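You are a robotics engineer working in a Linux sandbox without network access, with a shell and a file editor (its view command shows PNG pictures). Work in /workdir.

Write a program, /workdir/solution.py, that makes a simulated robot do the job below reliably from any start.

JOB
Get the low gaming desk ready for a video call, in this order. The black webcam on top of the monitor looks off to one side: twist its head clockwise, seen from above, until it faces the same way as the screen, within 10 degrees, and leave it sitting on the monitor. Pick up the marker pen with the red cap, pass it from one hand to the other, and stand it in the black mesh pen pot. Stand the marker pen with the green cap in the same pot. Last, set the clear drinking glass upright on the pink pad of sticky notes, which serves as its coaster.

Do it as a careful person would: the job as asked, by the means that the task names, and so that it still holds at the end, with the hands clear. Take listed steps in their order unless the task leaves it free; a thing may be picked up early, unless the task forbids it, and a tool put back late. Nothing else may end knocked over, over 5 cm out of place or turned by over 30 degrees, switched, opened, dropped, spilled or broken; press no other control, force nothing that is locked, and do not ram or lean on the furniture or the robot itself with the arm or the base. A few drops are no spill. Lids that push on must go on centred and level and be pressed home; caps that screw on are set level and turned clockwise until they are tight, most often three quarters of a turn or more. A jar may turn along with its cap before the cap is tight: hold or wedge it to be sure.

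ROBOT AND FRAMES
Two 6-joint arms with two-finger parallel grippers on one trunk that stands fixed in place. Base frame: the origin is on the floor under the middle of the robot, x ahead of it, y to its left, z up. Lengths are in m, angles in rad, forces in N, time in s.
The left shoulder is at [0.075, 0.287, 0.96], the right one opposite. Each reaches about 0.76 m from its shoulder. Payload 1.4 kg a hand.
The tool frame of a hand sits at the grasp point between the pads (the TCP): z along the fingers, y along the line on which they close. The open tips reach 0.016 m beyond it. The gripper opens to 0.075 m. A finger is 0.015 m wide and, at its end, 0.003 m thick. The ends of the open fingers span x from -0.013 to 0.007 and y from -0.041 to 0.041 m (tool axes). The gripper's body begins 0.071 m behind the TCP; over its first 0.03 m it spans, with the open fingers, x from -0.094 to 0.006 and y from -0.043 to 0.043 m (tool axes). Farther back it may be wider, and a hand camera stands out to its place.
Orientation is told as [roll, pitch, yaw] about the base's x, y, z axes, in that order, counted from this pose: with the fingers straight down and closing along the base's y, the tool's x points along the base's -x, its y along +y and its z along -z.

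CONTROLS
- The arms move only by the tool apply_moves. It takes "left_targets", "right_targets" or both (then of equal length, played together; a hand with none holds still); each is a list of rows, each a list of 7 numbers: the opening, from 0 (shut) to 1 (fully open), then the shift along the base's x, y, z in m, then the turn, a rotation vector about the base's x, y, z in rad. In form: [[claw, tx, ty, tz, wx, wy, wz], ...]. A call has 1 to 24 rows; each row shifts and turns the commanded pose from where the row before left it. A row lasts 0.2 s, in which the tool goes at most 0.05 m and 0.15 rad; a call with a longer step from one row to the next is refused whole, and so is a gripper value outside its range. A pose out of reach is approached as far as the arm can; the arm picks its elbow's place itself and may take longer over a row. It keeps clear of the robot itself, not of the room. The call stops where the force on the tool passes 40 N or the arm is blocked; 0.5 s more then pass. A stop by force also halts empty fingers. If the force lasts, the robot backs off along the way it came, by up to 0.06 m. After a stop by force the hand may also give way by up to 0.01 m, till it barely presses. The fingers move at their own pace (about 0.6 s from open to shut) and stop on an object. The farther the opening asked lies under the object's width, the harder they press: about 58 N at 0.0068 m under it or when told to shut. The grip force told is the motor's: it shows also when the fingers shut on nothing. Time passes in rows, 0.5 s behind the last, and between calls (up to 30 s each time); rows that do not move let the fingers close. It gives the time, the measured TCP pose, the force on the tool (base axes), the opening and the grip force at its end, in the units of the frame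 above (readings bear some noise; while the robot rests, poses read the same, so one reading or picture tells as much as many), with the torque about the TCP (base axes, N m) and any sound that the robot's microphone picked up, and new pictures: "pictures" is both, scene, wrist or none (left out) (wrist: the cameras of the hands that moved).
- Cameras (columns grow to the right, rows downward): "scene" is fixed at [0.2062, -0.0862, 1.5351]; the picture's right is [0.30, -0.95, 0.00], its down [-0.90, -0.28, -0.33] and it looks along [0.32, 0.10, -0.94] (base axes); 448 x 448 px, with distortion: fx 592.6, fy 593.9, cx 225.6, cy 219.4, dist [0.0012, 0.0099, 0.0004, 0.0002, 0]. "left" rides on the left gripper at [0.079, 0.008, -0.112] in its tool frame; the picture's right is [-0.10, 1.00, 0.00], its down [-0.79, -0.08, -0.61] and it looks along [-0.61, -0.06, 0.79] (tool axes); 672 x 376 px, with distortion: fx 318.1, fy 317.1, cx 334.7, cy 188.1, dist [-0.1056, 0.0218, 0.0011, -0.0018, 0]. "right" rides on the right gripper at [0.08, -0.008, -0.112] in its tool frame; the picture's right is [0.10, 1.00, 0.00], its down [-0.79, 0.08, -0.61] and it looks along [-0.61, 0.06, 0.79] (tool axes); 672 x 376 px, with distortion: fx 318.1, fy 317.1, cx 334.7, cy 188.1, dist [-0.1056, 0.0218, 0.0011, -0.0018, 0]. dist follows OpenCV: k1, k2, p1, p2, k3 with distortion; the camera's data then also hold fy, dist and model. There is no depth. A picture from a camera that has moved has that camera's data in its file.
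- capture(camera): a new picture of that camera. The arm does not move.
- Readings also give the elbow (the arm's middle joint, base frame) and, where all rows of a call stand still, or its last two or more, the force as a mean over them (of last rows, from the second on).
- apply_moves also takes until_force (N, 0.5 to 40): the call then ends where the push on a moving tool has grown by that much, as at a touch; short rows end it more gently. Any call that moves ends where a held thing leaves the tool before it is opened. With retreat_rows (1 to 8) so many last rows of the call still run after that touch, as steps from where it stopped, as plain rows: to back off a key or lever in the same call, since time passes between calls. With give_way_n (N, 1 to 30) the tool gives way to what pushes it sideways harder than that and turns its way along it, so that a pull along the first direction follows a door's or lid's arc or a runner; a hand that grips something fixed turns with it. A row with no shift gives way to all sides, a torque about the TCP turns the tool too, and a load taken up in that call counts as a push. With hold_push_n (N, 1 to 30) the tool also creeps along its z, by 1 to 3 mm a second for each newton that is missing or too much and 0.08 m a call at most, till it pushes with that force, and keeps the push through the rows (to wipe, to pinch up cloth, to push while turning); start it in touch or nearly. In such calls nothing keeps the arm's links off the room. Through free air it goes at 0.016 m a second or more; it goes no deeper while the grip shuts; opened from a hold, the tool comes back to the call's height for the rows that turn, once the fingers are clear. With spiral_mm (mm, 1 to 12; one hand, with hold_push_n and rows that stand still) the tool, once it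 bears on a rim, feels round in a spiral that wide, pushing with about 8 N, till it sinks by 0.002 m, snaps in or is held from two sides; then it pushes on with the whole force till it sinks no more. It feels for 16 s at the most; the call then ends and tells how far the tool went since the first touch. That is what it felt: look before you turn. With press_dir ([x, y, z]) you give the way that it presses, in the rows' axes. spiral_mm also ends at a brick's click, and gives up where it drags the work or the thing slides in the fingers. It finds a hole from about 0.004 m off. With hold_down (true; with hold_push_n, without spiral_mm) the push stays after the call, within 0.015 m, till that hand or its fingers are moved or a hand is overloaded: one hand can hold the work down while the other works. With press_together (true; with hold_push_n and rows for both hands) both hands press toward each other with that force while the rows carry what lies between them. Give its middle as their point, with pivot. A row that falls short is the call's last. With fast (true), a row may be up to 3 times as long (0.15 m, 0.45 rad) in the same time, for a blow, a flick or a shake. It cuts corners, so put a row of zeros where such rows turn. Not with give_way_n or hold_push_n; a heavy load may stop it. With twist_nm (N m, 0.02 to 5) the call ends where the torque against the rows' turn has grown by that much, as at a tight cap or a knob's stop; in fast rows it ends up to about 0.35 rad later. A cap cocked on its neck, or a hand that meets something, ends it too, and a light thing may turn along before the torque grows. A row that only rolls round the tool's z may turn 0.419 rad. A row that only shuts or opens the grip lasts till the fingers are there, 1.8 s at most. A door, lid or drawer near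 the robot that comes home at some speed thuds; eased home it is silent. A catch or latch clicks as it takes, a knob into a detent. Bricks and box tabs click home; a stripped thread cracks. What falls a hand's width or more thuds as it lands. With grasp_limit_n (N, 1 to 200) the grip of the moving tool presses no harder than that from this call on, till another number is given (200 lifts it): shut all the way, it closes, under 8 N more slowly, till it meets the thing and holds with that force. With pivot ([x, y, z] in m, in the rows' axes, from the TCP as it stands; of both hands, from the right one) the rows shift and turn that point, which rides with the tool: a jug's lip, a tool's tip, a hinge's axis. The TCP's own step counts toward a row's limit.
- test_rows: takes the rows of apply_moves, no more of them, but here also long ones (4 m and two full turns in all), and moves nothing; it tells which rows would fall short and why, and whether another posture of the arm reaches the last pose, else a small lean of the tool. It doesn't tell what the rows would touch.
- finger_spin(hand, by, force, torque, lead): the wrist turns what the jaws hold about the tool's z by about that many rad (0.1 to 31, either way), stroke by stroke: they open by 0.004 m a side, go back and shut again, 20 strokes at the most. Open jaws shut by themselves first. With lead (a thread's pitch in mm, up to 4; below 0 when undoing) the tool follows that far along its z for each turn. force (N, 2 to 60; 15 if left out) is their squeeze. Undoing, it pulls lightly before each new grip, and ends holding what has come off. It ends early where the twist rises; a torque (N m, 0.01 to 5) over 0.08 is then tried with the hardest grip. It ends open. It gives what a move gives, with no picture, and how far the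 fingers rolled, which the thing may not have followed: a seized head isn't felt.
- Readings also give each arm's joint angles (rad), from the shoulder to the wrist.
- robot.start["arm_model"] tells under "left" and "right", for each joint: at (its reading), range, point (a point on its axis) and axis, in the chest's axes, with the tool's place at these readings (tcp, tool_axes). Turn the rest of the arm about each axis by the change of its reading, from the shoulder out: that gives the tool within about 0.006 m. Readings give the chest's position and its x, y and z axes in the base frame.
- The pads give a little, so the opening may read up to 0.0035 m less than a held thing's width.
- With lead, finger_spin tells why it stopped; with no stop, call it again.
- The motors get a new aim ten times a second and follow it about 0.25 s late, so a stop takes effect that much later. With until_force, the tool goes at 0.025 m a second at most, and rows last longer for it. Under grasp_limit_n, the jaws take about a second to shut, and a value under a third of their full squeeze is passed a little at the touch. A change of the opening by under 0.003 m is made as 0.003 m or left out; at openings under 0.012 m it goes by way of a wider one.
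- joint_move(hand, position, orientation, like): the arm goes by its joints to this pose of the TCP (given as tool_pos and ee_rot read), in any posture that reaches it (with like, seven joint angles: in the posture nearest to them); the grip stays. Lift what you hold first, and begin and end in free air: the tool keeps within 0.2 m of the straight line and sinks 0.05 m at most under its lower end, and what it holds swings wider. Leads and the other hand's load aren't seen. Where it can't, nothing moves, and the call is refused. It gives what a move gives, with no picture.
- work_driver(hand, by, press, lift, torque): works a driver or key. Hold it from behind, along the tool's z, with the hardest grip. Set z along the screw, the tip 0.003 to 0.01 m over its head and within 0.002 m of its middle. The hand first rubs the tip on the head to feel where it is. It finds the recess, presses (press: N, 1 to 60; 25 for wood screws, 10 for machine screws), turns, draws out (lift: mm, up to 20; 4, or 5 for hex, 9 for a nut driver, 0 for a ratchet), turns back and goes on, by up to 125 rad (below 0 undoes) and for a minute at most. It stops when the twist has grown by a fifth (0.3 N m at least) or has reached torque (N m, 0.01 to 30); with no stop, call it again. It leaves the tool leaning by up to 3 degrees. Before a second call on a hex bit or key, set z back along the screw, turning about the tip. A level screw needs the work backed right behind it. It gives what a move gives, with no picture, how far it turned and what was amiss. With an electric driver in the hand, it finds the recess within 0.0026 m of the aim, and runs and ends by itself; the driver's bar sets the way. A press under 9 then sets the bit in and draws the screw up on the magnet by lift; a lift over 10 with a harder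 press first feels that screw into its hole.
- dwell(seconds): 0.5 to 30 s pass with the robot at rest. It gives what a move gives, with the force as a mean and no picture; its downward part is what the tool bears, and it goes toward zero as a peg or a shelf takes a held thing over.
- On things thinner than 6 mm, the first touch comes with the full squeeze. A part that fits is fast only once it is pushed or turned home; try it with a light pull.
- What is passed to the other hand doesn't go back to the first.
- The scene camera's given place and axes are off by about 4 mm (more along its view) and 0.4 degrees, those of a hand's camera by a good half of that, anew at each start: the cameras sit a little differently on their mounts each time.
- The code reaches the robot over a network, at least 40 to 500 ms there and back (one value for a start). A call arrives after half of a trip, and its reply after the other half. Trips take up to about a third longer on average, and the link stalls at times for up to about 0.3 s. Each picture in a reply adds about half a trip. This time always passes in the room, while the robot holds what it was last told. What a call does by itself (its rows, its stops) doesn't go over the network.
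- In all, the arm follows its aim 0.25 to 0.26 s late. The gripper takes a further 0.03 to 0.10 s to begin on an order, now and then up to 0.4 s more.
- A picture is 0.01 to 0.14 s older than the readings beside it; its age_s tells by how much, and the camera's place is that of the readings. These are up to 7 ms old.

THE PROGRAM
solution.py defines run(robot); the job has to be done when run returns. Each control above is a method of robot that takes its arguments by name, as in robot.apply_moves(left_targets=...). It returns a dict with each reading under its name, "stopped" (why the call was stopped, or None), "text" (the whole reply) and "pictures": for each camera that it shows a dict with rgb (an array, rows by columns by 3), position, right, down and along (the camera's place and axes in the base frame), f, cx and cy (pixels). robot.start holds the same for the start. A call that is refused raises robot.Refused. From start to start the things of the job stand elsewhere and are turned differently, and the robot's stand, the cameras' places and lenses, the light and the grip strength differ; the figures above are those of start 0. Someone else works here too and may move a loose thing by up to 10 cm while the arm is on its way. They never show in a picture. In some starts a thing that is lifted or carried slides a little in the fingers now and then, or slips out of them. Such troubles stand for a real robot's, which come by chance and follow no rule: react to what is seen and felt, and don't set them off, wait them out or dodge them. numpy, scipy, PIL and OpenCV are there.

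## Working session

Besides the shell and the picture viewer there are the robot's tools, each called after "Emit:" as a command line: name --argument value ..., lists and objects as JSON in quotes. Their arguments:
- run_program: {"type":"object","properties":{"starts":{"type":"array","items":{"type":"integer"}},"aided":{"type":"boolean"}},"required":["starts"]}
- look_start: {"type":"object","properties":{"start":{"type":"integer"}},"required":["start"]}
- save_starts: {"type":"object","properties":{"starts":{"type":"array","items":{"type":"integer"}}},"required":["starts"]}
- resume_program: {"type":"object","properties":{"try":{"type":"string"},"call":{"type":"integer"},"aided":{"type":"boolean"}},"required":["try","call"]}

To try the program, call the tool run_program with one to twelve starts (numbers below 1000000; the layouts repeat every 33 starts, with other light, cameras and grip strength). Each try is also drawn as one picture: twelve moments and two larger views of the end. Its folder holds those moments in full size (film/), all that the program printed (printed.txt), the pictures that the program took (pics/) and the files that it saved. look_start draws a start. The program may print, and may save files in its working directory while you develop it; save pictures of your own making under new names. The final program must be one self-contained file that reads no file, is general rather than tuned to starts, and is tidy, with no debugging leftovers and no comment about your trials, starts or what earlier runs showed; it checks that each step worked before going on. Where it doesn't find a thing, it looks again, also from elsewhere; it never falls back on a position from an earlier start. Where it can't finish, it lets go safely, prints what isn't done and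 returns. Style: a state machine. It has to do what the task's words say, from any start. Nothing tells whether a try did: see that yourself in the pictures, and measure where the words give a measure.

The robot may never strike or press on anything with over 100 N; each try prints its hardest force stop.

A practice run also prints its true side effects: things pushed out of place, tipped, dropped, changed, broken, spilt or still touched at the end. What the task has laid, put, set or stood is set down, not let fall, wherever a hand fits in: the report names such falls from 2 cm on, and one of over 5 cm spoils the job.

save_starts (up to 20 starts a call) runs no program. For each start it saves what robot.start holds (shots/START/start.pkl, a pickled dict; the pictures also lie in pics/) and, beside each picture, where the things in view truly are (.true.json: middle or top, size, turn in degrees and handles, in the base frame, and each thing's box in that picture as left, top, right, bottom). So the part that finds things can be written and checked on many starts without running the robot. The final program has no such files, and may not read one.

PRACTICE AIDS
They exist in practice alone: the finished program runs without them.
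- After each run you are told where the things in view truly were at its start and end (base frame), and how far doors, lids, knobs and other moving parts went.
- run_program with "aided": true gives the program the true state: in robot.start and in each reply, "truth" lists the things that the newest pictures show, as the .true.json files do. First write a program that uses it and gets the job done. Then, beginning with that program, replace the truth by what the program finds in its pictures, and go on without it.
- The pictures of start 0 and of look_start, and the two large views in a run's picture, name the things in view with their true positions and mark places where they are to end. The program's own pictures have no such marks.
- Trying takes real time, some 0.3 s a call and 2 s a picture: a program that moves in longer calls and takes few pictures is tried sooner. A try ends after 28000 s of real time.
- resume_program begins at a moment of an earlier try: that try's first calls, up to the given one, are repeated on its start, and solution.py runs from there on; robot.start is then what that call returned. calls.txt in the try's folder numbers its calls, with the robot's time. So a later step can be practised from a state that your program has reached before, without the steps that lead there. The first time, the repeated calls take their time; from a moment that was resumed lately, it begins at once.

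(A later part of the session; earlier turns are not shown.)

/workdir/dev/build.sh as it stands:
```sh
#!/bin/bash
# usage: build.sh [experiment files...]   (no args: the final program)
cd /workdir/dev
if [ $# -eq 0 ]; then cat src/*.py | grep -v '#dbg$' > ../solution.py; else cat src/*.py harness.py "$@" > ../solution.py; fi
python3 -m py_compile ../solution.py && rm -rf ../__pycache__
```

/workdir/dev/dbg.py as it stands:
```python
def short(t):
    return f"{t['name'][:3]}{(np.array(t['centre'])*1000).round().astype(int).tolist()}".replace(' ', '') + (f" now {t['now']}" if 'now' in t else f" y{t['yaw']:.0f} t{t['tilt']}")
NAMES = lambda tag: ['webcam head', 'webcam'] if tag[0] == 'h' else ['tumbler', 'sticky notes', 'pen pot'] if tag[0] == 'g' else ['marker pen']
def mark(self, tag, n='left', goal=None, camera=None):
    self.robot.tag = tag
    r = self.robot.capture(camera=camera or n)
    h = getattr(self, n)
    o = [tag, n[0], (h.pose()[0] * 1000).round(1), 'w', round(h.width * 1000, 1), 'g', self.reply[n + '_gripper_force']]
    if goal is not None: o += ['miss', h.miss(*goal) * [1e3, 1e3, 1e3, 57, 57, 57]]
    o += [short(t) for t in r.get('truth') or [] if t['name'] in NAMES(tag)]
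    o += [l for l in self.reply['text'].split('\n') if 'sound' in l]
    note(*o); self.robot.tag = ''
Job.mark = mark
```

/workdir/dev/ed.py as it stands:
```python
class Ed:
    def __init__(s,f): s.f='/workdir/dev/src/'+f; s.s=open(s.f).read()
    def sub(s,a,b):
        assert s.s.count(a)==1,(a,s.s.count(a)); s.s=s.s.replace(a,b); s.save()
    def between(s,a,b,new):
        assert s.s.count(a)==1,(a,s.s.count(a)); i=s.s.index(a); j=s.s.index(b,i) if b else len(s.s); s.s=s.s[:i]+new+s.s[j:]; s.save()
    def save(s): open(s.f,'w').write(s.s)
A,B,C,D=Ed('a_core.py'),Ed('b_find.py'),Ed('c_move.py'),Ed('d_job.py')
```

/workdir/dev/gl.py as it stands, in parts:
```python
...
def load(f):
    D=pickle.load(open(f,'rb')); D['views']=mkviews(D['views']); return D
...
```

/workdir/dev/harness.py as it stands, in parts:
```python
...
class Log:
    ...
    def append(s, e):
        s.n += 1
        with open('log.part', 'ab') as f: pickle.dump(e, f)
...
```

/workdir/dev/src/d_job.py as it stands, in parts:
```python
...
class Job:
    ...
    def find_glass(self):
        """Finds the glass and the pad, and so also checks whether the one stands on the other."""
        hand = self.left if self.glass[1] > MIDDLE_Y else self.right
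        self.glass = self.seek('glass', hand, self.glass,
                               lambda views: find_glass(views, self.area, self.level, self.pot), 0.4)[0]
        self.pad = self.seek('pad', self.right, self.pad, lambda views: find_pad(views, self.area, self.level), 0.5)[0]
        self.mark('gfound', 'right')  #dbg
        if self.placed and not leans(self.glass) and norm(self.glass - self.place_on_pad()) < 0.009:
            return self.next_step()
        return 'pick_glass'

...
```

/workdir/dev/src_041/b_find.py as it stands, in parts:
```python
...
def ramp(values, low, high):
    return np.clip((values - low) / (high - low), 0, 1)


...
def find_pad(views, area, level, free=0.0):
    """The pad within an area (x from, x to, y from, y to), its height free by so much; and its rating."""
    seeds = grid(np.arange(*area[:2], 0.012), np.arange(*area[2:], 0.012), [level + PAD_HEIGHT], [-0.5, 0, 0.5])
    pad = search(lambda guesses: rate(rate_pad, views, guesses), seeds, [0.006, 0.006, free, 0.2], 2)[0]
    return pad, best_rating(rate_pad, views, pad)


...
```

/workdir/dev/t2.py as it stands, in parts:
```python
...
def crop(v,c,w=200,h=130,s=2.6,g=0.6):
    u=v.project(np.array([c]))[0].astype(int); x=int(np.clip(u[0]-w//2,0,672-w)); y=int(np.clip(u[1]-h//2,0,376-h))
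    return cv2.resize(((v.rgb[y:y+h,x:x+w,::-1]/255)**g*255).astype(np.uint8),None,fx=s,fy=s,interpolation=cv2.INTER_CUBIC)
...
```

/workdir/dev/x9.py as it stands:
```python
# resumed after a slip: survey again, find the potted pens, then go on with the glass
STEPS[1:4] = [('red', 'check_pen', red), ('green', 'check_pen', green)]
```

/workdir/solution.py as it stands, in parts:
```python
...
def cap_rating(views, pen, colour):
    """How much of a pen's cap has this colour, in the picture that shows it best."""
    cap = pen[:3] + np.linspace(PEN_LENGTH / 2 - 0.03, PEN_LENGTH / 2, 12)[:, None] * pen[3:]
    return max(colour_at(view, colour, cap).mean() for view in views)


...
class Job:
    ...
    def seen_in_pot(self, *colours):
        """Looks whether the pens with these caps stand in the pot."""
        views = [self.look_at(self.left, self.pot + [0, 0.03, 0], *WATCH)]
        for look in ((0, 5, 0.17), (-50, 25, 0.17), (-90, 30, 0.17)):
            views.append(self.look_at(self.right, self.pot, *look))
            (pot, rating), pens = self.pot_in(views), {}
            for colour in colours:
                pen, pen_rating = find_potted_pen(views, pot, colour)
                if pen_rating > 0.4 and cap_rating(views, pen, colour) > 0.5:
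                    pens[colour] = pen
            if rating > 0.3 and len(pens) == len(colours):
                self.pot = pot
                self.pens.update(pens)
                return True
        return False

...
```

```bash
cd /workdir/dev; for d in ../runs/0[234]*/; do [ -f $d/notes.txt ] && grep -h "seek pen" $d/notes.txt | awk -v d=$d '$NF<0.9{printf "%s ", $NF; n++} END{if(n) print d}'; done | cut -c1-150 | tail -20
python3 - <<'E'
exec(open('ed.py').read())
B.sub("""    return ramp(r - g, 0.03, 0.06) * ramp(r - g, 0.22, 0.17) * ramp(b - g, -0.005, 0.012) \\
        * ramp(r - b, -0.01, 0.01) * ramp(rgb.mean(2), 0.12, 0.25)
""","""    return ramp(r - g, 0.03, 0.06) * ramp(r - g, 0.22, 0.17) * ramp((r + b) / 2 - g, 0.015, 0.035) \\
        * ramp(b - g, -0.05, -0.02) * ramp(r - b, -0.03, -0.005) * ramp(rgb.mean(2), 0.12, 0.25)
""")
D.sub("lambda views: find_pad(views, self.area, self.level), 0.5)[0]","lambda views: find_pad(views, self.area, self.level), 0.4)[0]")
E
./build.sh dbg.py x9.py
```

```text
0.61 0.59 0.58 0.58 0.59 0.6 0.61 0.62 0.65 0.6 0.56 0.61 0.59 0.59 0.61 0.63 0.65 0.62 0.58 0.62 0.59 0.59 0.6 0.6 0.65 0.63 0.62 0.57 0.61 0.6 0.6 0
0.87 ../runs/024_start41/
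0.76 ../runs/026_start203/
0.88 ../runs/026_start206/
0.88 0.89 ../runs/026_start210/
0.88 ../runs/028_start404/
0.89 ../runs/034_start70039/
```

Emit:
resume_program --try "043_start80031" --call 344 --aided true

```text
start 80031: the program ran to its end; ended at 771 s after 122 calls; force stops 0; side effects: none; picture: runs/045_start80031/film.png
truly, at the start (base frame, m): webcam head middle [0.613, 0.096, 0.739], turned to 40.0 degrees (shut -60.0, open 60.0); marker pen middle [0.393, 0.09, 0.409], turned -90.0 degrees; pen pot middle [0.388, -0.033, 0.357], turned 3.0 degrees; marker pen middle [0.417, 0.09, 0.409], turned -90.0 degrees; tumbler middle [0.405, 0.09, 0.354], turned -90.0 degrees; sticky notes middle [0.405, -0.145, 0.313], turned -90.0 degrees; webcam middle [0.619, 0.096, 0.695], turned -90.0 degrees; extension lead plug middle [0.359, 0.536, 0.76], turned -6.0 degrees
truly, at the end (base frame, m): webcam head middle [0.612, 0.094, 0.739], turned to -0.4 degrees (shut -60.0, open 60.0); marker pen middle [0.372, -0.032, 0.378], turned -177.0 degrees; pen pot middle [0.388, -0.033, 0.357], turned 3.0 degrees; marker pen middle [0.38, -0.048, 0.378], turned -173.0 degrees; tumbler middle [0.399, -0.143, 0.364], turned -123.0 degrees; sticky notes middle [0.405, -0.145, 0.313], turned -90.0 degrees; lamp plug middle [0.309, 0.54, 0.5], turned -6.0 degrees; headset middle [0.457, 0.303, 0.37], turned -90.0 degrees; webcam middle [0.619, 0.094, 0.695], turned -91.0 degrees; headset volume wheel middle [0.404, 0.224, 0.336], turned to 120.0 degrees (shut 0.0, open 240.0); lamp cord middle [0.379, 0.464, 0.359]; menu mouse button middle [0.508, -0.263, 0.334], slid to -0.0 (shut 0.0, open 0.001); mouse middle [0.479, -0.242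, 0.329], turned -99.0 degrees; scroll wheel middle [0.514, -0.247, 0.334], turned to -0.0 degrees (shut 0.0, open 360.0); main mouse button middle [0.514, -0.231, 0.334], slid to -0.0 (shut 0.0, open 0.001); keypad enter key middle [0.486, -0.169, 0.333], slid to -0.0 (shut 0.0, open 0.004)
truly, parts that move: webcam head turns from -60 (shut) to 60 (open) degrees: 40 at the start, -0.4 to 40 on the way, -0.4 at the end; decimal key slides from 0 (shut) to 4 (open) mm: -0 at the start, -0 to -0 on the way, -0 at the end; keypad enter key slides from 0 (shut) to 4 (open) mm: -0 at the start, -0 to -0 on the way, -0 at the end; keypad zero key slides from 0 (shut) to 4 (open) mm: -0 at the start, -0 to -0 on the way, -0 at the end; keypad three key slides from 0 (shut) to 4 (open) mm: -0 at the start, -0 to -0 on the way, -0 at the end; forward arrow key slides from 0 (shut) to 4 (open) mm: -0 at the start, -0 to -0 on the way, -0 at the end; keypad two key slides from 0 (shut) to 4 (open) mm: -0 at the start, -0 to -0 on the way, -0 at the end; keypad one key slides from 0 (shut) to 4 (open) mm: -0 at the start, -0 to -0 on the way, -0 at the end
The job is done.
```

```bash
cd /workdir; cut -c1-230 runs/045_start80031/notes.txt; python3 - <<'E'
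import pickle
for d in ('044','045'):
    L=pickle.load(open(f'runs/{d}_start80031/log.pkl','rb'))
    for i in range(4):
        print(d,i,L[i][3].get('clock'),[(t['name'][:3],t['centre'],t['tilt']) for t in L[i][3].get('truth') or [] if t['name'] in('tumbler','marker pen')])
E
```

```text
== survey call 1
survey [577.6 -17.7 503.2] [ 380.1 -151.6  321.4] 0.73 [366.3 -38.6 406.1] 0.52 [ 388.4 -145.5  400.1] [350.1 -38.2 380.1] [344.2  76.2 313.5]
== check_pen call 36
check [366.3 -38.2 406.1] 0.53 [ 351.2  -32.3  380.3 -358.9 -147.8  921.6] 0.75 1.0
checked r [329.8 -47.3 574.3] w 75.1 g 0.0 mar[372,-32,378] y-177 t69 mar[380,-48,378] y-173 t67
== check_pen call 43
check [366.2 -37.8 406.1] 0.52 [ 357.8  -56.6  380.7 -373.   -36.5  927.1] 0.49 0.5
checked r [327.  -41.4 572.9] w 75.1 g 0.1 mar[372,-32,378] y-177 t69 mar[380,-48,378] y-173 t67
== find_glass call 50
seek glass [ 385.1 -150.5  410.1] [] 0.63
seek pad [ 380.5 -151.2  318.1] [-0.5] 0.71
gfound r [ 328.  -201.2  584.9] w 75.1 g 0.0 pen[388,-33,357] y3 t0 tum[409,-144,364] y-128 t0 sti[405,-145,313] y-90 t0
== pick_glass call 64
plan right [ 0. 30.  7.] [ 380.5 -151.2  410.1] 0.0
near [ 385.4 -150.   410.1] 0.66
gat r [ 380.6 -185.8  402.6] w 21.2 g 0.1 miss [ 0.8 -0.2  0.5  0.1 -0.  -0.3] pen[388,-33,357] y3 t0 tum[409,-144,364] y-128 t0 sti[405,-145,313] y-90 t0
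ggrip r [ 380.6 -186.9  402.1] w 4.6 g 36.2 miss [ 0.9  0.8  1.   0.5 -0.1 -0.5] pen[388,-33,357] y3 t0 tum[404,-143,365] y-121 t2 sti[405,-145,313] y-90 t0
gup r [ 385.2 -183.9  424. ] w 4.6 g 37.1 miss [-3.8 -2.2 -1.  -0.4  0.6  0.2] pen[388,-33,357] y3 t0 tum[409,-140,387] y-122 t3 sti[405,-145,313] y-90 t0
== set_glass call 83
ghover r [ 377.4 -187.8  423.6] w 4.6 g 36.4 miss [-0.9  0.6 -0.5  0.   0.4  0.4] pen[388,-33,357] y3 t0 tum[401,-144,386] y-122 t2 sti[405,-145,313] y-90 t0
gdown r [ 376.5 -187.   403.2] w 4.6 g 36.5 miss [ 0.  -0.1 -0.1 -0.2  0.1 -0. ] pen[388,-33,357] y3 t0 tum[401,-143,366] y-122 t2 sti[405,-145,313] y-90 t0
grest r [ 374.2 -187.4  401.4] w 4.6 g 36.9 miss [ 2.3  0.2  1.8  0.  -0.2 -0.1] pen[388,-33,357] y3 t0 tum[400,-143,366] y-122 t2 sti[405,-145,313] y-90 t0
gout r [ 362.5 -191.4  499.4] w 15.7 g 0.0 pen[388,-33,357] y3 t0 tum[399,-143,364] y-123 t0 sti[405,-145,313] y-90 t0
== find_glass call 97
seek glass [ 376.1 -148.6  410.1] [] 0.61
seek pad [ 380.2 -150.5  318.1] [-0.2] 0.72
gfound r [ 327.2 -201.   585.9] w 75.1 g 0.1 pen[388,-33,357] y3 t0 tum[399,-143,364] y-123 t0 sti[405,-145,313] y-90 t0
== check_pot call 110
check [366.5 -38.1 406.1] 0.51 [ 347.4  -42.3  382.3 -290.1  101.7  951.6] 0.74 1.0
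check [366.5 -38.1 406.1] 0.51 [ 345.9  -46.8  381.7 -332.1   24.8  942.9] 0.53 0.0
checked r [326.5 -42.3 572.6] w 75.1 g 0.0 mar[372,-32,378] y-177 t69 mar[380,-48,378] y-173 t67
check [366.7 -37.8 406.1] 0.51 [ 348.   -41.4  382.2 -305.3   75.   949.3] 0.74 1.0
check [366.7 -37.8 406.1] 0.51 [ 357.4  -56.   381.1 -357.5  -24.6  933.6] 0.57 0.53
checked r [ 305.9 -108.   550.2] w 75.1 g 0.1 mar[372,-32,378] y-177 t69 mar[380,-48,378] y-173 t67
== withdraw call 121
misses [(7.2, 7.2, 13), (8.2, 8.2, 41), (9.7, 9.7, 3)] [(7.2, 7.2, 13), (8.2, 8.2, 41), (9.7, 9.7, 3)]
peak 264860
044 0 541.7 [('mar', [0.382, -0.016, 0.379], 80), ('mar', [0.382, -0.038, 0.374], 62), ('tum', [0.409, -0.16, 0.375], 27)]
044 1 545.2 [('mar', [0.377, -0.019, 0.378], 75), ('mar', [0.382, -0.037, 0.374], 62), ('tum', [0.372, -0.176, 0.364], 0)]
044 2 549.5 [('mar', [0.377, -0.019, 0.378], 75), ('mar', [0.382, -0.037, 0.374], 62), ('tum', [0.372, -0.176, 0.364], 0)]
044 3 None [('mar', [0.377, -0.019, 0.378], 75), ('mar', [0.382, -0.037, 0.374], 62), ('tum', [0.372, -0.176, 0.364], 0)]
045 0 544.8 [('mar', [0.372, -0.032, 0.378], 69), ('mar', [0.38, -0.048, 0.378], 67), ('tum', [0.408, -0.142, 0.368], 3)]
045 1 548.3 [('mar', [0.372, -0.032, 0.378], 69), ('mar', [0.38, -0.048, 0.378], 67), ('tum', [0.408, -0.142, 0.368], 3)]
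045 2 553.0 [('mar', [0.372, -0.032, 0.378], 69), ('mar', [0.38, -0.048, 0.378], 67), ('tum', [0.409, -0.144, 0.364], 0)]
045 3 None [('mar', [0.372, -0.032, 0.378], 69), ('mar', [0.38, -0.048, 0.378], 67), ('tum', [0.409, -0.144, 0.364], 0)]
```

```bash
cd /workdir/dev; for d in ../runs/0[234]*/; do [ -f $d/notes.txt ] && grep -h "seek pen" $d/notes.txt | awk -v d=$d '$NF<0.7{n++} END{if(n) print d, n}'; done; grep -h "seek pen" ../runs/0[234]*/notes.txt | awk '$NF<0.8' | sed -n '1,3p;$p'; grep -B2 -A3 "seek pen.* 0.76" ../runs/026_start203/notes.txt | cut -c1-200; echo; grep -h "^check \[" ../runs/0[234]*/notes.txt | awk '{print $NF}' | sort -n | head -30 | tr '\n' ' '; echo;  grep -h "^check \[" ../runs/0[234]*/notes.txt | awk '{print $(NF-1)}' | sort -n | head -30 | tr '\n' ' '; echo; grep -h "^hold" ../runs/0[234]*/notes.txt | python3 -c "
import sys,re
v=[]
for l in sys.stdin:
    r=eval(l[l.rindex('['):]); v.append(sum(r)/len(r))
print([round(x,2) for x in sorted(v)[:15]],len(v))"
```

```text
../runs/022_start43/ 48
seek pen [272.5  23.3 307.2] [-4.3 52.6 22.4] 0.61
seek pen [272.7  33.2 305.9] [-0.8 57.2  3.7] 0.59
seek pen [273.8 -80.9 372.1] [-6.9 45.9 33.6] 0.58
seek pen [419.5 -32.3 351.2] [ 23.3 -49.2 -17.8] 0.76
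checked r [ 329.8 -140.   543.7] w 74.6 g 0.1 mar[430,-41,345] y-73 t58 mar[372,99,410] y-87 t18
== find_pen call 123
seek pen [419.5 -32.3 351.2] [ 23.3 -49.2 -17.8] 0.76
== pick_pen call 130
near [ 420.3  -30.8  351.2  348.9 -888.2 -299. ] [0.92]
near [ 420.4  -29.6  351.2  318.  -897.3 -306.1] [0.85]

0.0 0.0 0.0 0.0 0.46 0.5 0.52 0.53 0.58 0.59 0.63 0.78 0.8 0.87 0.89 0.9 0.9 0.92 0.92 0.92 0.92 0.93 0.94 0.95 0.95 0.95 0.96 0.96 0.96 0.96 
0.24 0.31 0.38 0.49 0.49 0.53 0.53 0.53 0.53 0.55 0.56 0.56 0.56 0.57 0.57 0.57 0.57 0.57 0.57 0.57 0.58 0.58 0.58 0.58 0.59 0.59 0.59 0.59 0.59 0.6 
[0.42, 0.42, 0.42, 0.43, 0.43, 0.43, 0.44, 0.44, 0.44, 0.44, 0.44, 0.44, 0.44, 0.44, 0.44] 293
```

```bash
cd /workdir/dev; python3 - <<'E'
exec(open('ed.py').read())
D.sub("cap_rating(views, pen, colour) > 0.5:","cap_rating(views, pen, colour) > 0.35:")
E
./build.sh; cp ../solution.py solution_046.py; rm -rf src_046; cp -r src src_046; awk 'length>120' ../solution.py; grep -nE 'note\(|mark\(|dbg|truth|open\(|MISSES|LOG' ../solution.py
```

```text
(no output)
```

Emit:
run_program --starts '[80028,80033,80035,80037,80039,80040,80041,80042,80060,80064]'

```text
start 80028: the program ran to its end; ended at 473 s after 234 calls; force stops 0; side effects: none; picture: runs/046_start80028/film.png
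truly, at the start (base frame, m): webcam head middle [0.563, 0.046, 0.739], turned to 40.0 degrees (shut -60.0, open 60.0); marker pen middle [0.343, 0.04, 0.409], turned -90.0 degrees; pen pot middle [0.355, -0.088, 0.357], turned 0.0 degrees; marker pen middle [0.367, 0.04, 0.409], turned -90.0 degrees; tumbler middle [0.355, 0.04, 0.354], turned -90.0 degrees; sticky notes middle [0.349, -0.187, 0.313], turned 102.0 degrees; webcam middle [0.569, 0.046, 0.695], turned -90.0 degrees; monitor screen middle [0.561, -0.011, 0.524], turned to -0.0 degrees (shut -4.0, open 15.0)
truly, at the end (base frame, m): webcam head middle [0.562, 0.043, 0.739], turned to 0.1 degrees (shut -60.0, open 60.0); marker pen middle [0.346, -0.094, 0.374], turned 160.0 degrees; pen pot middle [0.355, -0.088, 0.357], turned 0.0 degrees; marker pen middle [0.354, -0.076, 0.375], turned 158.0 degrees; tumbler middle [0.354, -0.185, 0.364], turned -89.0 degrees; sticky notes middle [0.349, -0.187, 0.313], turned 102.0 degrees; headset middle [0.407, 0.253, 0.37], turned -90.0 degrees; webcam middle [0.569, 0.043, 0.695], turned -92.0 degrees; lamp cord middle [0.329, 0.414, 0.359]; forward mouse button middle [0.441, -0.262, 0.33], slid to -0.0 (shut 0.0, open 0.001); menu mouse button middle [0.458, -0.313, 0.334], slid to -0.0 (shut 0.0, open 0.001); scroll wheel middle [0.464, -0.297, 0.334], turned to -0.0 degrees (shut 0.0, open 360.0); main mouse button middle [0.464, -0.281, 0.334], slid to -0.0 (shut 0.0, open 0.001); headset volume wheel middle [0.354, 0.174, 0.336], turned to 120.0 degrees (shut 0.0, open 240.0); mouse middle [0.429, -0.292, 0.329], turned -99.0 degrees; keypad enter key middle [0.436, -0.219, 0.333], slid to -0.0 (shut 0.0, open 0.004)
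truly, parts that move: webcam head turns from -60 (shut) to 60 (open) degrees: 40 at the start, 0.1 to 40 on the way, 0.1 at the end; monitor screen turns from -4 (shut) to 15 (open) degrees: -0 at the start, -0.2 to -0 on the way, -0.2 at the end; keypad zero key slides from 0 (shut) to 4 (open) mm: -0 at the start, -0 to -0 on the way, -0 at the end; forward arrow key slides from 0 (shut) to 4 (open) mm: -0 at the start, -0 to -0 on the way, -0 at the end; decimal key slides from 0 (shut) to 4 (open) mm: -0 at the start, -0 to -0 on the way, -0 at the end; down arrow key slides from 0 (shut) to 4 (open) mm: -0 at the start, -0 to -0 on the way, -0 at the end; back arrow key slides from 0 (shut) to 4 (open) mm: -0 at the start, -0 to -0 on the way, -0 at the end; keypad enter key slides from 0 (shut) to 4 (open) mm: -0 at the start, -0 to -0 on the way, -0 at the end
The job is done.

start 80033: the program ran to its end; ended at 449 s after 231 calls; force stops 0; side effects: none; picture: runs/046_start80033/film.png
truly, at the start (base frame, m): webcam head middle [0.513, -0.004, 0.739], turned to 40.0 degrees (shut -60.0, open 60.0); marker pen middle [0.293, -0.01, 0.409], turned -90.0 degrees; pen pot middle [0.302, -0.15, 0.357], turned -90.0 degrees; marker pen middle [0.317, -0.01, 0.409], turned -90.0 degrees; tumbler middle [0.305, -0.01, 0.354], turned -90.0 degrees; sticky notes middle [0.305, -0.245, 0.313], turned -90.0 degrees; webcam middle [0.519, -0.004, 0.695], turned -90.0 degrees; extension lead plug middle [0.259, 0.436, 0.76], turned -6.0 degrees
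truly, at the end (base frame, m): webcam head middle [0.512, -0.008, 0.739], turned to -0.2 degrees (shut -60.0, open 60.0); marker pen middle [0.296, -0.152, 0.374], turned 173.0 degrees; pen pot middle [0.302, -0.15, 0.357], turned -90.0 degrees; marker pen middle [0.296, -0.131, 0.378], turned 176.0 degrees; tumbler middle [0.307, -0.243, 0.364], turned -94.0 degrees; sticky notes middle [0.305, -0.245, 0.313], turned -90.0 degrees; monitor screen middle [0.511, -0.061, 0.524], turned to -0.2 degrees (shut -4.0, open 15.0); headset middle [0.357, 0.203, 0.37], turned -90.0 degrees; lamp cord middle [0.279, 0.364, 0.359]; webcam middle [0.519, -0.008, 0.695], turned -91.0 degrees; keypad enter key middle [0.386, -0.269, 0.333], slid to -0.0 (shut 0.0, open 0.004); decimal key middle [0.377, -0.251, 0.332], slid to -0.0 (shut 0.0, open 0.004); main mouse button middle [0.414, -0.331, 0.334], slid to -0.0 (shut 0.0, open 0.001); keypad three key middle [0.396, -0.251, 0.333], slid to -0.0 (shut 0.0, open 0.004); plus key middle [0.423, -0.27, 0.334], slid to -0.0 (shut 0.0, open 0.004); keypad six key middle [0.414, -0.251, 0.334], slid to -0.0 (shut 0.0, open 0.004)
truly, parts that move: webcam head turns from -60 (shut) to 60 (open) degrees: 40 at the start, -0.2 to 40 on the way, -0.2 at the end; monitor screen turns from -4 (shut) to 15 (open) degrees: -0 at the start, -0.2 to -0 on the way, -0.2 at the end; back arrow key slides from 0 (shut) to 4 (open) mm: -0 at the start, -0 to -0 on the way, -0 at the end; down arrow key slides from 0 (shut) to 4 (open) mm: -0 at the start, -0 to -0 on the way, -0 at the end; second control key slides from 0 (shut) to 4 (open) mm: -0 at the start, -0 to -0 on the way, -0 at the end; forward arrow key slides from 0 (shut) to 4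 (open) mm: -0 at the start, -0 to -0 on the way, -0 at the end; up arrow key slides from 0 (shut) to 4 (open) mm: -0 at the start, -0 to -0 on the way, -0 at the end; second shift key slides from 0 (shut) to 4 (open) mm: -0 at the start, -0 to -0 on the way, -0 at the end
The job is done.

start 80035: the program ran to its end; ended at 532 s after 371 calls; force stops 0; side effects: none; picture: runs/046_start80035/film.png
truly, at the start (base frame, m): webcam head middle [0.563, 0.096, 0.739], turned to 40.0 degrees (shut -60.0, open 60.0); marker pen middle [0.343, 0.09, 0.409], turned -90.0 degrees; pen pot middle [0.352, -0.05, 0.357], turned -90.0 degrees; marker pen middle [0.367, 0.09, 0.409], turned -90.0 degrees; tumbler middle [0.355, 0.09, 0.354], turned -90.0 degrees; sticky notes middle [0.355, -0.145, 0.313], turned -90.0 degrees; webcam middle [0.569, 0.096, 0.695], turned -90.0 degrees
truly, at the end (base frame, m): webcam head middle [0.562, 0.095, 0.739], turned to 0.3 degrees (shut -60.0, open 60.0); marker pen middle [0.337, -0.051, 0.378], turned 170.0 degrees; pen pot middle [0.352, -0.05, 0.357], turned -90.0 degrees; marker pen middle [0.345, -0.033, 0.378], turned 169.0 degrees; tumbler middle [0.356, -0.139, 0.364], turned -148.0 degrees; sticky notes middle [0.355, -0.145, 0.313], turned -90.0 degrees; webcam middle [0.569, 0.095, 0.695], turned -91.0 degrees; headset middle [0.407, 0.303, 0.37], turned -90.0 degrees; headset volume wheel middle [0.354, 0.224, 0.336], turned to 120.0 degrees (shut 0.0, open 240.0); menu mouse button middle [0.458, -0.263, 0.334], slid to -0.0 (shut 0.0, open 0.001); scroll wheel middle [0.464, -0.247, 0.334], turned to -0.0 degrees (shut 0.0, open 360.0); mouse middle [0.429, -0.242, 0.329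], turned -99.0 degrees; main mouse button middle [0.464, -0.231, 0.334], slid to -0.0 (shut 0.0, open 0.001); forward mouse button middle [0.441, -0.212, 0.33], slid to -0.0 (shut 0.0, open 0.001); monitor screen middle [0.561, 0.039, 0.524], turned to -0.2 degrees (shut -4.0, open 15.0); control key middle [0.434, 0.191, 0.332], slid to -0.0 (shut 0.0, open 0.004)
truly, parts that move: webcam head turns from -60 (shut) to 60 (open) degrees: 40 at the start, 0.3 to 40 on the way, 0.3 at the end; monitor screen turns from -4 (shut) to 15 (open) degrees: -0 at the start, -0.2 to -0 on the way, -0.2 at the end; decimal key slides from 0 (shut) to 4 (open) mm: -0 at the start, -0 to -0 on the way, -0 at the end; keypad zero key slides from 0 (shut) to 4 (open) mm: -0 at the start, -0 to -0 on the way, -0 at the end; keypad enter key slides from 0 (shut) to 4 (open) mm: -0 at the start, -0 to -0 on the way, -0 at the end; forward arrow key slides from 0 (shut) to 4 (open) mm: -0 at the start, -0 to -0 on the way, -0 at the end; keypad three key slides from 0 (shut) to 4 (open) mm: -0 at the start, -0 to -0 on the way, -0 at the end; keypad two key slides from 0 (shut) to 4 (open) mm: -0 at the start, -0 to -0 on the way, -0 at the end
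The job is done.

start 80037: the program ran to its end; ended at 426 s after 222 calls; force stops 0; side effects: none; picture: runs/046_start80037/film.png
truly, at the start (base frame, m): webcam head middle [0.513, 0.046, 0.739], turned to 40.0 degrees (shut -60.0, open 60.0); marker pen middle [0.293, 0.04, 0.409], turned -90.0 degrees; pen pot middle [0.302, -0.1, 0.357], turned -90.0 degrees; marker pen middle [0.317, 0.04, 0.409], turned -90.0 degrees; tumbler middle [0.305, 0.04, 0.354], turned -90.0 degrees; sticky notes middle [0.305, -0.195, 0.313], turned -90.0 degrees; webcam middle [0.519, 0.046, 0.695], turned -90.0 degrees; monitor screen middle [0.511, -0.011, 0.524], turned to -0.0 degrees (shut -4.0, open 15.0)
truly, at the end (base frame, m): webcam head middle [0.513, 0.045, 0.739], turned to -1.0 degrees (shut -60.0, open 60.0); marker pen middle [0.286, -0.103, 0.378], turned 160.0 degrees; pen pot middle [0.302, -0.1, 0.357], turned -90.0 degrees; marker pen middle [0.295, -0.085, 0.378], turned 160.0 degrees; tumbler middle [0.304, -0.191, 0.364], turned -122.0 degrees; sticky notes middle [0.305, -0.195, 0.313], turned -90.0 degrees; webcam middle [0.519, 0.045, 0.695], turned -90.0 degrees; headset middle [0.357, 0.253, 0.37], turned -90.0 degrees; menu mouse button middle [0.408, -0.313, 0.334], slid to -0.0 (shut 0.0, open 0.001); scroll wheel middle [0.414, -0.297, 0.334], turned to -0.0 degrees (shut 0.0, open 360.0); main mouse button middle [0.414, -0.281, 0.334], slid to -0.0 (shut 0.0, open 0.001); forward mouse button middle [0.391, -0.262, 0.33], slid to -0.0 (shut 0.0, open 0.001); lamp cord middle [0.279, 0.414, 0.359]; mouse middle [0.379, -0.292, 0.329], turned -99.0 degrees; keypad enter key middle [0.386, -0.219, 0.333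], slid to -0.0 (shut 0.0, open 0.004); headset volume wheel middle [0.304, 0.174, 0.336], turned to 120.0 degrees (shut 0.0, open 240.0)
truly, parts that move: webcam head turns from -60 (shut) to 60 (open) degrees: 40 at the start, -1 to 40.1 on the way, -1 at the end; monitor screen turns from -4 (shut) to 15 (open) degrees: -0 at the start, -0.2 to -0 on the way, -0.2 at the end; forward arrow key slides from 0 (shut) to 4 (open) mm: -0 at the start, -0 to -0 on the way, -0 at the end; keypad zero key slides from 0 (shut) to 4 (open) mm: -0 at the start, -0 to -0 on the way, -0 at the end; down arrow key slides from 0 (shut) to 4 (open) mm: -0 at the start, -0 to -0 on the way, -0 at the end; decimal key slides from 0 (shut) to 4 (open) mm: -0 at the start, -0 to -0 on the way, -0 at the end; back arrow key slides from 0 (shut) to 4 (open) mm: -0 at the start, -0 to -0 on the way, -0 at the end; keypad one key slides from 0 (shut) to 4 (open) mm: -0 at the start, -0 to -0 on the way, -0 at the end
The job is done.

start 80039: the program ran to its end; ended at 501 s after 407 calls; force stops 0; side effects: none; picture: runs/046_start80039/film.png
truly, at the start (base frame, m): webcam head middle [0.513, 0.096, 0.739], turned to 40.0 degrees (shut -60.0, open 60.0); marker pen middle [0.293, 0.09, 0.409], turned -90.0 degrees; pen pot middle [0.302, -0.05, 0.357], turned -90.0 degrees; marker pen middle [0.317, 0.09, 0.409], turned -90.0 degrees; tumbler middle [0.305, 0.09, 0.354], turned -90.0 degrees; sticky notes middle [0.305, -0.145, 0.313], turned -90.0 degrees; webcam middle [0.519, 0.096, 0.695], turned -90.0 degrees
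truly, at the end (base frame, m): webcam head middle [0.512, 0.094, 0.739], turned to 0.6 degrees (shut -60.0, open 60.0); marker pen middle [0.302, -0.058, 0.374], turned -133.0 degrees; pen pot middle [0.302, -0.05, 0.357], turned -90.0 degrees; marker pen middle [0.284, -0.049, 0.378], turned -127.0 degrees; tumbler middle [0.308, -0.144, 0.364], turned -153.0 degrees; sticky notes middle [0.305, -0.145, 0.313], turned -90.0 degrees; webcam middle [0.519, 0.094, 0.695], turned -92.0 degrees; headset middle [0.357, 0.303, 0.37], turned -90.0 degrees; menu mouse button middle [0.408, -0.263, 0.334], slid to -0.0 (shut 0.0, open 0.001); scroll wheel middle [0.414, -0.247, 0.334], turned to -0.0 degrees (shut 0.0, open 360.0); main mouse button middle [0.414, -0.231, 0.334], slid to -0.0 (shut 0.0, open 0.001); monitor screen middle [0.511, 0.039, 0.524], turned to -0.2 degrees (shut -4.0, open 15.0); mouse middle [0.379, -0.242, 0.329], turned -99.0 degrees; headset volume wheel middle [0.304, 0.224, 0.336], turned to 120.0 degrees (shut 0.0, open 240.0); keypad enter key middle [0.386, -0.169, 0.333], slid to -0.0 (shut 0.0, open 0.004); plus key middle [0.423, -0.17, 0.334], slid to -0.0 (shut 0.0, open 0.004)
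truly, parts that move: webcam head turns from -60 (shut) to 60 (open) degrees: 40 at the start, 0.6 to 40 on the way, 0.6 at the end; monitor screen turns from -4 (shut) to 15 (open) degrees: -0 at the start, -0.2 to -0 on the way, -0.2 at the end; decimal key slides from 0 (shut) to 4 (open) mm: -0 at the start, -0 to -0 on the way, -0 at the end; keypad enter key slides from 0 (shut) to 4 (open) mm: -0 at the start, -0 to -0 on the way, -0 at the end; keypad zero key slides from 0 (shut) to 4 (open) mm: -0 at the start, -0 to -0 on the way, -0 at the end; keypad three key slides from 0 (shut) to 4 (open) mm: -0 at the start, -0 to -0 on the way, -0 at the end; keypad two key slides from 0 (shut) to 4 (open) mm: -0 at the start, -0 to -0 on the way, -0 at the end; forward arrow key slides from 0 (shut) to 4 (open) mm: -0 at the start, -0 to -0 on the way, -0 at the end
The job is done.

start 80040: the program ran to its end; ended at 535 s after 377 calls; force stops 0; side effects: none; picture: runs/046_start80040/film.png
truly, at the start (base frame, m): webcam head middle [0.563, 0.096, 0.739], turned to 40.0 degrees (shut -60.0, open 60.0); marker pen middle [0.343, 0.09, 0.409], turned -90.0 degrees; pen pot middle [0.352, -0.05, 0.357], turned -90.0 degrees; marker pen middle [0.367, 0.09, 0.409], turned -90.0 degrees; tumbler middle [0.355, 0.09, 0.354], turned -90.0 degrees; sticky notes middle [0.355, -0.145, 0.313], turned -90.0 degrees; webcam middle [0.569, 0.096, 0.695], turned -90.0 degrees; extension lead plug middle [0.309, 0.536, 0.76], turned -6.0 degrees
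truly, at the end (base frame, m): webcam head middle [0.562, 0.093, 0.739], turned to 0.2 degrees (shut -60.0, open 60.0); marker pen middle [0.338, -0.051, 0.377], turned 177.0 degrees; pen pot middle [0.352, -0.05, 0.357], turned -90.0 degrees; marker pen middle [0.345, -0.032, 0.378], turned 176.0 degrees; tumbler middle [0.352, -0.141, 0.364], turned -144.0 degrees; sticky notes middle [0.355, -0.145, 0.313], turned -90.0 degrees; webcam middle [0.569, 0.093, 0.695], turned -92.0 degrees; headset middle [0.407, 0.303, 0.37], turned -90.0 degrees; headset volume wheel middle [0.354, 0.224, 0.336], turned to 120.0 degrees (shut 0.0, open 240.0); monitor screen middle [0.561, 0.039, 0.524], turned to -0.2 degrees (shut -4.0, open 15.0); menu mouse button middle [0.458, -0.263, 0.334], slid to -0.0 (shut 0.0, open 0.001); control key middle [0.434, 0.191, 0.332], slid to -0.0 (shut 0.0, open 0.004); scroll wheel middle [0.464, -0.247, 0.334], turned to -0.0 degrees (shut 0.0, open 360.0); mouse middle [0.429, -0.242, 0.329], turned -99.0 degrees; main mouse button middle [0.464, -0.231, 0.334], slid to -0.0 (shut 0.0, open 0.001); forward mouse button middle [0.441, -0.212, 0.33], slid to -0.0 (shut 0.0, open 0.001)
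truly, parts that move: webcam head turns from -60 (shut) to 60 (open) degrees: 40 at the start, 0.2 to 40 on the way, 0.2 at the end; monitor screen turns from -4 (shut) to 15 (open) degrees: -0 at the start, -0.2 to -0 on the way, -0.2 at the end; decimal key slides from 0 (shut) to 4 (open) mm: -0 at the start, -0 to -0 on the way, -0 at the end; keypad zero key slides from 0 (shut) to 4 (open) mm: -0 at the start, -0 to -0 on the way, -0 at the end; keypad enter key slides from 0 (shut) to 4 (open) mm: -0 at the start, -0 to -0 on the way, -0 at the end; forward arrow key slides from 0 (shut) to 4 (open) mm: -0 at the start, -0 to -0 on the way, -0 at the end; keypad three key slides from 0 (shut) to 4 (open) mm: -0 at the start, -0 to -0 on the way, -0 at the end; keypad two key slides from 0 (shut) to 4 (open) mm: -0 at the start, -0 to -0 on the way, -0 at the end
The job is done.

start 80041: the program ran to its end; ended at 443 s after 226 calls; force stops 0; side effects: none; picture: runs/046_start80041/film.png
truly, at the start (base frame, m): webcam head middle [0.563, 0.046, 0.739], turned to 40.0 degrees (shut -60.0, open 60.0); marker pen middle [0.343, 0.04, 0.409], turned -90.0 degrees; pen pot middle [0.352, -0.1, 0.357], turned -90.0 degrees; marker pen middle [0.367, 0.04, 0.409], turned -90.0 degrees; tumbler middle [0.355, 0.04, 0.354], turned -90.0 degrees; sticky notes middle [0.355, -0.195, 0.313], turned -90.0 degrees; webcam middle [0.569, 0.046, 0.695], turned -90.0 degrees; extension lead plug middle [0.309, 0.486, 0.76], turned -6.0 degrees
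truly, at the end (base frame, m): webcam head middle [0.562, 0.043, 0.739], turned to 0.4 degrees (shut -60.0, open 60.0); marker pen middle [0.337, -0.102, 0.378], turned 165.0 degrees; pen pot middle [0.352, -0.1, 0.357], turned -90.0 degrees; marker pen middle [0.346, -0.084, 0.378], turned 165.0 degrees; tumbler middle [0.352, -0.191, 0.364], turned -101.0 degrees; sticky notes middle [0.355, -0.195, 0.313], turned -90.0 degrees; headset middle [0.407, 0.253, 0.37], turned -90.0 degrees; webcam middle [0.569, 0.043, 0.695], turned -92.0 degrees; lamp cord middle [0.329, 0.414, 0.359]; headset volume wheel middle [0.354, 0.174, 0.336], turned to 120.0 degrees (shut 0.0, open 240.0); menu mouse button middle [0.458, -0.313, 0.334], slid to -0.0 (shut 0.0, open 0.001); forward mouse button middle [0.441, -0.262, 0.33], slid to -0.0 (shut 0.0, open 0.001); scroll wheel middle [0.464, -0.297, 0.334], turned to -0.0 degrees (shut 0.0, open 360.0); main mouse button middle [0.464, -0.281, 0.334], slid to -0.0 (shut 0.0, open 0.001); mouse middle [0.429, -0.292, 0.329], turned -99.0 degrees; keypad enter key middle [0.436, -0.219, 0.333], slid to -0.0 (shut 0.0, open 0.004)
truly, parts that move: webcam head turns from -60 (shut) to 60 (open) degrees: 40 at the start, 0.4 to 40 on the way, 0.4 at the end; monitor screen turns from -4 (shut) to 15 (open) degrees: -0 at the start, -0.2 to -0 on the way, -0.2 at the end; keypad zero key slides from 0 (shut) to 4 (open) mm: -0 at the start, -0 to -0 on the way, -0 at the end; forward arrow key slides from 0 (shut) to 4 (open) mm: -0 at the start, -0 to -0 on the way, -0 at the end; decimal key slides from 0 (shut) to 4 (open) mm: -0 at the start, -0 to -0 on the way, -0 at the end; down arrow key slides from 0 (shut) to 4 (open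) mm: -0 at the start, -0 to -0 on the way, -0 at the end; back arrow key slides from 0 (shut) to 4 (open) mm: -0 at the start, -0 to -0 on the way, -0 at the end; keypad enter key slides from 0 (shut) to 4 (open) mm: -0 at the start, -0 to -0 on the way, -0 at the end
The job is done.

start 80042: the program ran to its end; ended at 572 s after 263 calls; force stops 0; side effects: none; picture: runs/046_start80042/film.png
truly, at the start (base frame, m): webcam head middle [0.513, 0.046, 0.739], turned to 40.0 degrees (shut -60.0, open 60.0); marker pen middle [0.293, 0.04, 0.409], turned -90.0 degrees; pen pot middle [0.302, -0.1, 0.357], turned -90.0 degrees; marker pen middle [0.317, 0.04, 0.409], turned -90.0 degrees; tumbler middle [0.305, 0.04, 0.354], turned -90.0 degrees; sticky notes middle [0.305, -0.195, 0.313], turned -90.0 degrees; webcam middle [0.519, 0.046, 0.695], turned -90.0 degrees; monitor screen middle [0.511, -0.011, 0.524], turned to -0.0 degrees (shut -4.0, open 15.0)
truly, at the end (base frame, m): webcam head middle [0.513, 0.045, 0.739], turned to -1.3 degrees (shut -60.0, open 60.0); marker pen middle [0.325, -0.11, 0.38], turned 65.0 degrees; pen pot middle [0.302, -0.1, 0.357], turned -90.0 degrees; marker pen middle [0.297, -0.104, 0.374], turned -165.0 degrees; tumbler middle [0.305, -0.194, 0.364], turned -128.0 degrees; sticky notes middle [0.305, -0.195, 0.313], turned -90.0 degrees; webcam middle [0.519, 0.045, 0.695], turned -90.0 degrees; headset middle [0.357, 0.253, 0.37], turned -90.0 degrees; scroll wheel middle [0.414, -0.297, 0.334], turned to -0.0 degrees (shut 0.0, open 360.0); menu mouse button middle [0.408, -0.313, 0.334], slid to -0.0 (shut 0.0, open 0.001); main mouse button middle [0.414, -0.281, 0.334],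 slid to -0.0 (shut 0.0, open 0.001); lamp cord middle [0.279, 0.414, 0.359]; keypad enter key middle [0.386, -0.219, 0.333], slid to -0.0 (shut 0.0, open 0.004); mouse middle [0.379, -0.292, 0.329], turned -99.0 degrees; plus key middle [0.423, -0.22, 0.334], slid to -0.0 (shut 0.0, open 0.004); decimal key middle [0.377, -0.201, 0.332], slid to -0.0 (shut 0.0, open 0.004)
truly, parts that move: webcam head turns from -60 (shut) to 60 (open) degrees: 40 at the start, -1.3 to 40 on the way, -1.3 at the end; monitor screen turns from -4 (shut) to 15 (open) degrees: -0 at the start, -0.2 to -0 on the way, -0.2 at the end; keypad zero key slides from 0 (shut) to 4 (open) mm: -0 at the start, -0 to -0 on the way, -0 at the end; forward arrow key slides from 0 (shut) to 4 (open) mm: -0 at the start, -0 to -0 on the way, -0 at the end; decimal key slides from 0 (shut) to 4 (open) mm: -0 at the start, -0 to -0 on the way, -0 at the end; down arrow key slides from 0 (shut) to 4 (open) mm: -0 at the start, -0 to -0 on the way, -0 at the end; keypad two key slides from 0 (shut) to 4 (open) mm: -0 at the start, -0 to -0 on the way, -0 at the end; keypad one key slides from 0 (shut) to 4 (open) mm: -0 at the start, -0 to -0 on the way, -0 at the end
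set_glass: the right hand was stopped (stopped in row 22 (right hand): the held thing left the tool; the commanded pose is now the measured one)
The job is done.

start 80060: the program ran to its end; ended at 545 s after 475 calls; force stops 0; side effects: none; picture: runs/046_start80060/film.png
truly, at the start (base frame, m): webcam head middle [0.613, 0.096, 0.739], turned to 40.0 degrees (shut -60.0, open 60.0); marker pen middle [0.393, 0.09, 0.409], turned -90.0 degrees; pen pot middle [0.395, -0.037, 0.357], turned 178.0 degrees; marker pen middle [0.417, 0.09, 0.409], turned -90.0 degrees; tumbler middle [0.405, 0.09, 0.354], turned -90.0 degrees; sticky notes middle [0.405, -0.145, 0.313], turned -90.0 degrees; webcam middle [0.619, 0.096, 0.695], turned -90.0 degrees
truly, at the end (base frame, m): webcam head middle [0.613, 0.093, 0.739], turned to -0.4 degrees (shut -60.0, open 60.0); marker pen middle [0.379, -0.038, 0.378], turned 165.0 degrees; pen pot middle [0.395, -0.037, 0.357], turned 178.0 degrees; marker pen middle [0.389, -0.019, 0.378], turned 166.0 degrees; tumbler middle [0.406, -0.145, 0.364], turned -125.0 degrees; sticky notes middle [0.405, -0.145, 0.313], turned -90.0 degrees; lamp plug middle [0.309, 0.54, 0.5], turned -6.0 degrees; headset middle [0.457, 0.303, 0.37], turned -90.0 degrees; webcam middle [0.619, 0.094, 0.695], turned -90.0 degrees; headset volume wheel middle [0.404, 0.224, 0.336], turned to 120.0 degrees (shut 0.0, open 240.0); lamp cord middle [0.379, 0.464, 0.359]; control key middle [0.484, 0.191, 0.332], slid to -0.0 (shut 0.0, open 0.004); menu mouse button middle [0.508, -0.263, 0.334], slid to -0.0 (shut 0.0, open 0.001); mouse middle [0.479, -0.242, 0.329], turned -99.0 degrees; scroll wheel middle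 [0.514, -0.247, 0.334], turned to -0.0 degrees (shut 0.0, open 360.0); forward mouse button middle [0.491, -0.212, 0.33], slid to -0.0 (shut 0.0, open 0.001)
truly, parts that move: webcam head turns from -60 (shut) to 60 (open) degrees: 40 at the start, -0.4 to 40 on the way, -0.4 at the end; monitor screen turns from -4 (shut) to 15 (open) degrees: -0 at the start, -0.2 to -0 on the way, -0.2 at the end; decimal key slides from 0 (shut) to 4 (open) mm: -0 at the start, -0 to -0 on the way, -0 at the end; keypad zero key slides from 0 (shut) to 4 (open) mm: -0 at the start, -0 to -0 on the way, -0 at the end; keypad enter key slides from 0 (shut) to 4 (open) mm: -0 at the start, -0 to -0 on the way, -0 at the end; forward arrow key slides from 0 (shut) to 4 (open) mm: -0 at the start, -0 to -0 on the way, -0 at the end; keypad three key slides from 0 (shut) to 4 (open) mm: -0 at the start, -0 to -0 on the way, -0 at the end; down arrow key slides from 0 (shut) to 4 (open) mm: -0 at the start, -0 to -0 on the way, -0 at the end
The job is done.

start 80064: the program ran to its end; ended at 556 s after 378 calls; force stops 0; side effects: none; picture: runs/046_start80064/film.png
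truly, at the start (base frame, m): webcam head middle [0.613, 0.096, 0.739], turned to 40.0 degrees (shut -60.0, open 60.0); marker pen middle [0.393, 0.09, 0.409], turned -90.0 degrees; pen pot middle [0.388, -0.033, 0.357], turned 3.0 degrees; marker pen middle [0.417, 0.09, 0.409], turned -90.0 degrees; tumbler middle [0.405, 0.09, 0.354], turned -90.0 degrees; sticky notes middle [0.405, -0.145, 0.313], turned -90.0 degrees; webcam middle [0.619, 0.096, 0.695], turned -90.0 degrees; extension lead plug middle [0.359, 0.536, 0.76], turned -6.0 degrees
truly, at the end (base frame, m): webcam head middle [0.613, 0.094, 0.739], turned to 0.6 degrees (shut -60.0, open 60.0); marker pen middle [0.375, -0.026, 0.378], turned 159.0 degrees; pen pot middle [0.388, -0.033, 0.357], turned 3.0 degrees; marker pen middle [0.388, -0.011, 0.379], turned 161.0 degrees; tumbler middle [0.401, -0.144, 0.364], turned -132.0 degrees; sticky notes middle [0.405, -0.145, 0.313], turned -90.0 degrees; extension lead plug middle [0.359, 0.536, 0.76], turned -6.0 degrees; lamp plug middle [0.309, 0.54, 0.5], turned -6.0 degrees; headset middle [0.457, 0.303, 0.37], turned -90.0 degrees; webcam middle [0.619, 0.094, 0.695], turned -90.0 degrees; headset volume wheel middle [0.404, 0.224, 0.336], turned to 120.0 degrees (shut 0.0, open 240.0); lamp cord middle [0.379, 0.464, 0.359]; menu mouse button middle [0.508, -0.263, 0.334], slid to -0.0 (shut 0.0, open 0.001); mouse middle [0.479, -0.242, 0.329], turned -99.0 degrees; scroll wheel middle [0.514, -0.247, 0.334], turned to -0.0 degrees (shut 0.0, open 360.0); main mouse button middle [0.514, -0.231, 0.334], slid to -0.0 (shut 0.0, open 0.001)
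truly, parts that move: webcam head turns from -60 (shut) to 60 (open) degrees: 40 at the start, 0.6 to 40 on the way, 0.6 at the end; monitor screen turns from -4 (shut) to 15 (open) degrees: -0 at the start, -0.2 to -0 on the way, -0.2 at the end; decimal key slides from 0 (shut) to 4 (open) mm: -0 at the start, -0 to -0 on the way, -0 at the end; keypad zero key slides from 0 (shut) to 4 (open) mm: -0 at the start, -0 to -0 on the way, -0 at the end; keypad enter key slides from 0 (shut) to 4 (open) mm: -0 at the start, -0 to -0 on the way, -0 at the end; forward arrow key slides from 0 (shut) to 4 (open) mm: -0 at the start, -0 to -0 on the way, -0 at the end; keypad three key slides from 0 (shut) to 4 (open) mm: -0 at the start, -0 to -0 on the way, -0 at the end; keypad two key slides from 0 (shut) to 4 (open) mm: -0 at the start, -0 to -0 on the way, -0 at the end
The job is done.
```

```bash
cd /workdir; python3 - <<'E'
from PIL import Image, ImageDraw
import glob
key=lambda f:int(f.split('/')[-1].split('_')[0])
fs=sorted(glob.glob('runs/046_start80042/pics/*.png'),key=key)
print([f.split('/')[-1] for f in fs[-22:]])
sel=fs[-16:]
im=Image.new('RGB',(4*400,4*224))
for i,f in enumerate(sel):
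    p=Image.open(f).convert('RGB').crop((136,0,536,224)); ImageDraw.Draw(p).text((4,4),f.split('/')[-1],fill='yellow'); im.paste(p,((i%4)*400,(i//4)*224))
im.save('dev/m1.png')
im=Image.new('RGB',(5*300,2*224))
for i,d in enumerate(sorted(glob.glob('runs/046_start*'))):
    f=sorted(glob.glob(d+'/pics/*_left.png'),key=key)[-1]
    p=Image.open(f).convert('RGB').crop((186,0,486,224)); ImageDraw.Draw(p).text((4,4),d[-5:],fill='yellow'); im.paste(p,((i%5)*300,(i//5)*224))
im.save('dev/m2.png')
E
```

```text
['172_right.png', '181_left.png', '185_left.png', '186_right.png', '200_left.png', '203_right.png', '207_left.png', '211_left.png', '215_right.png', '218_right.png', '224_right.png', '242_left.png', '245_left.png', '250_right.png', '253_right.png', '259_right.png', '287_right.png', '290_right.png', '293_right.png', '297_right.png', '300_left.png', '303_right.png']
```

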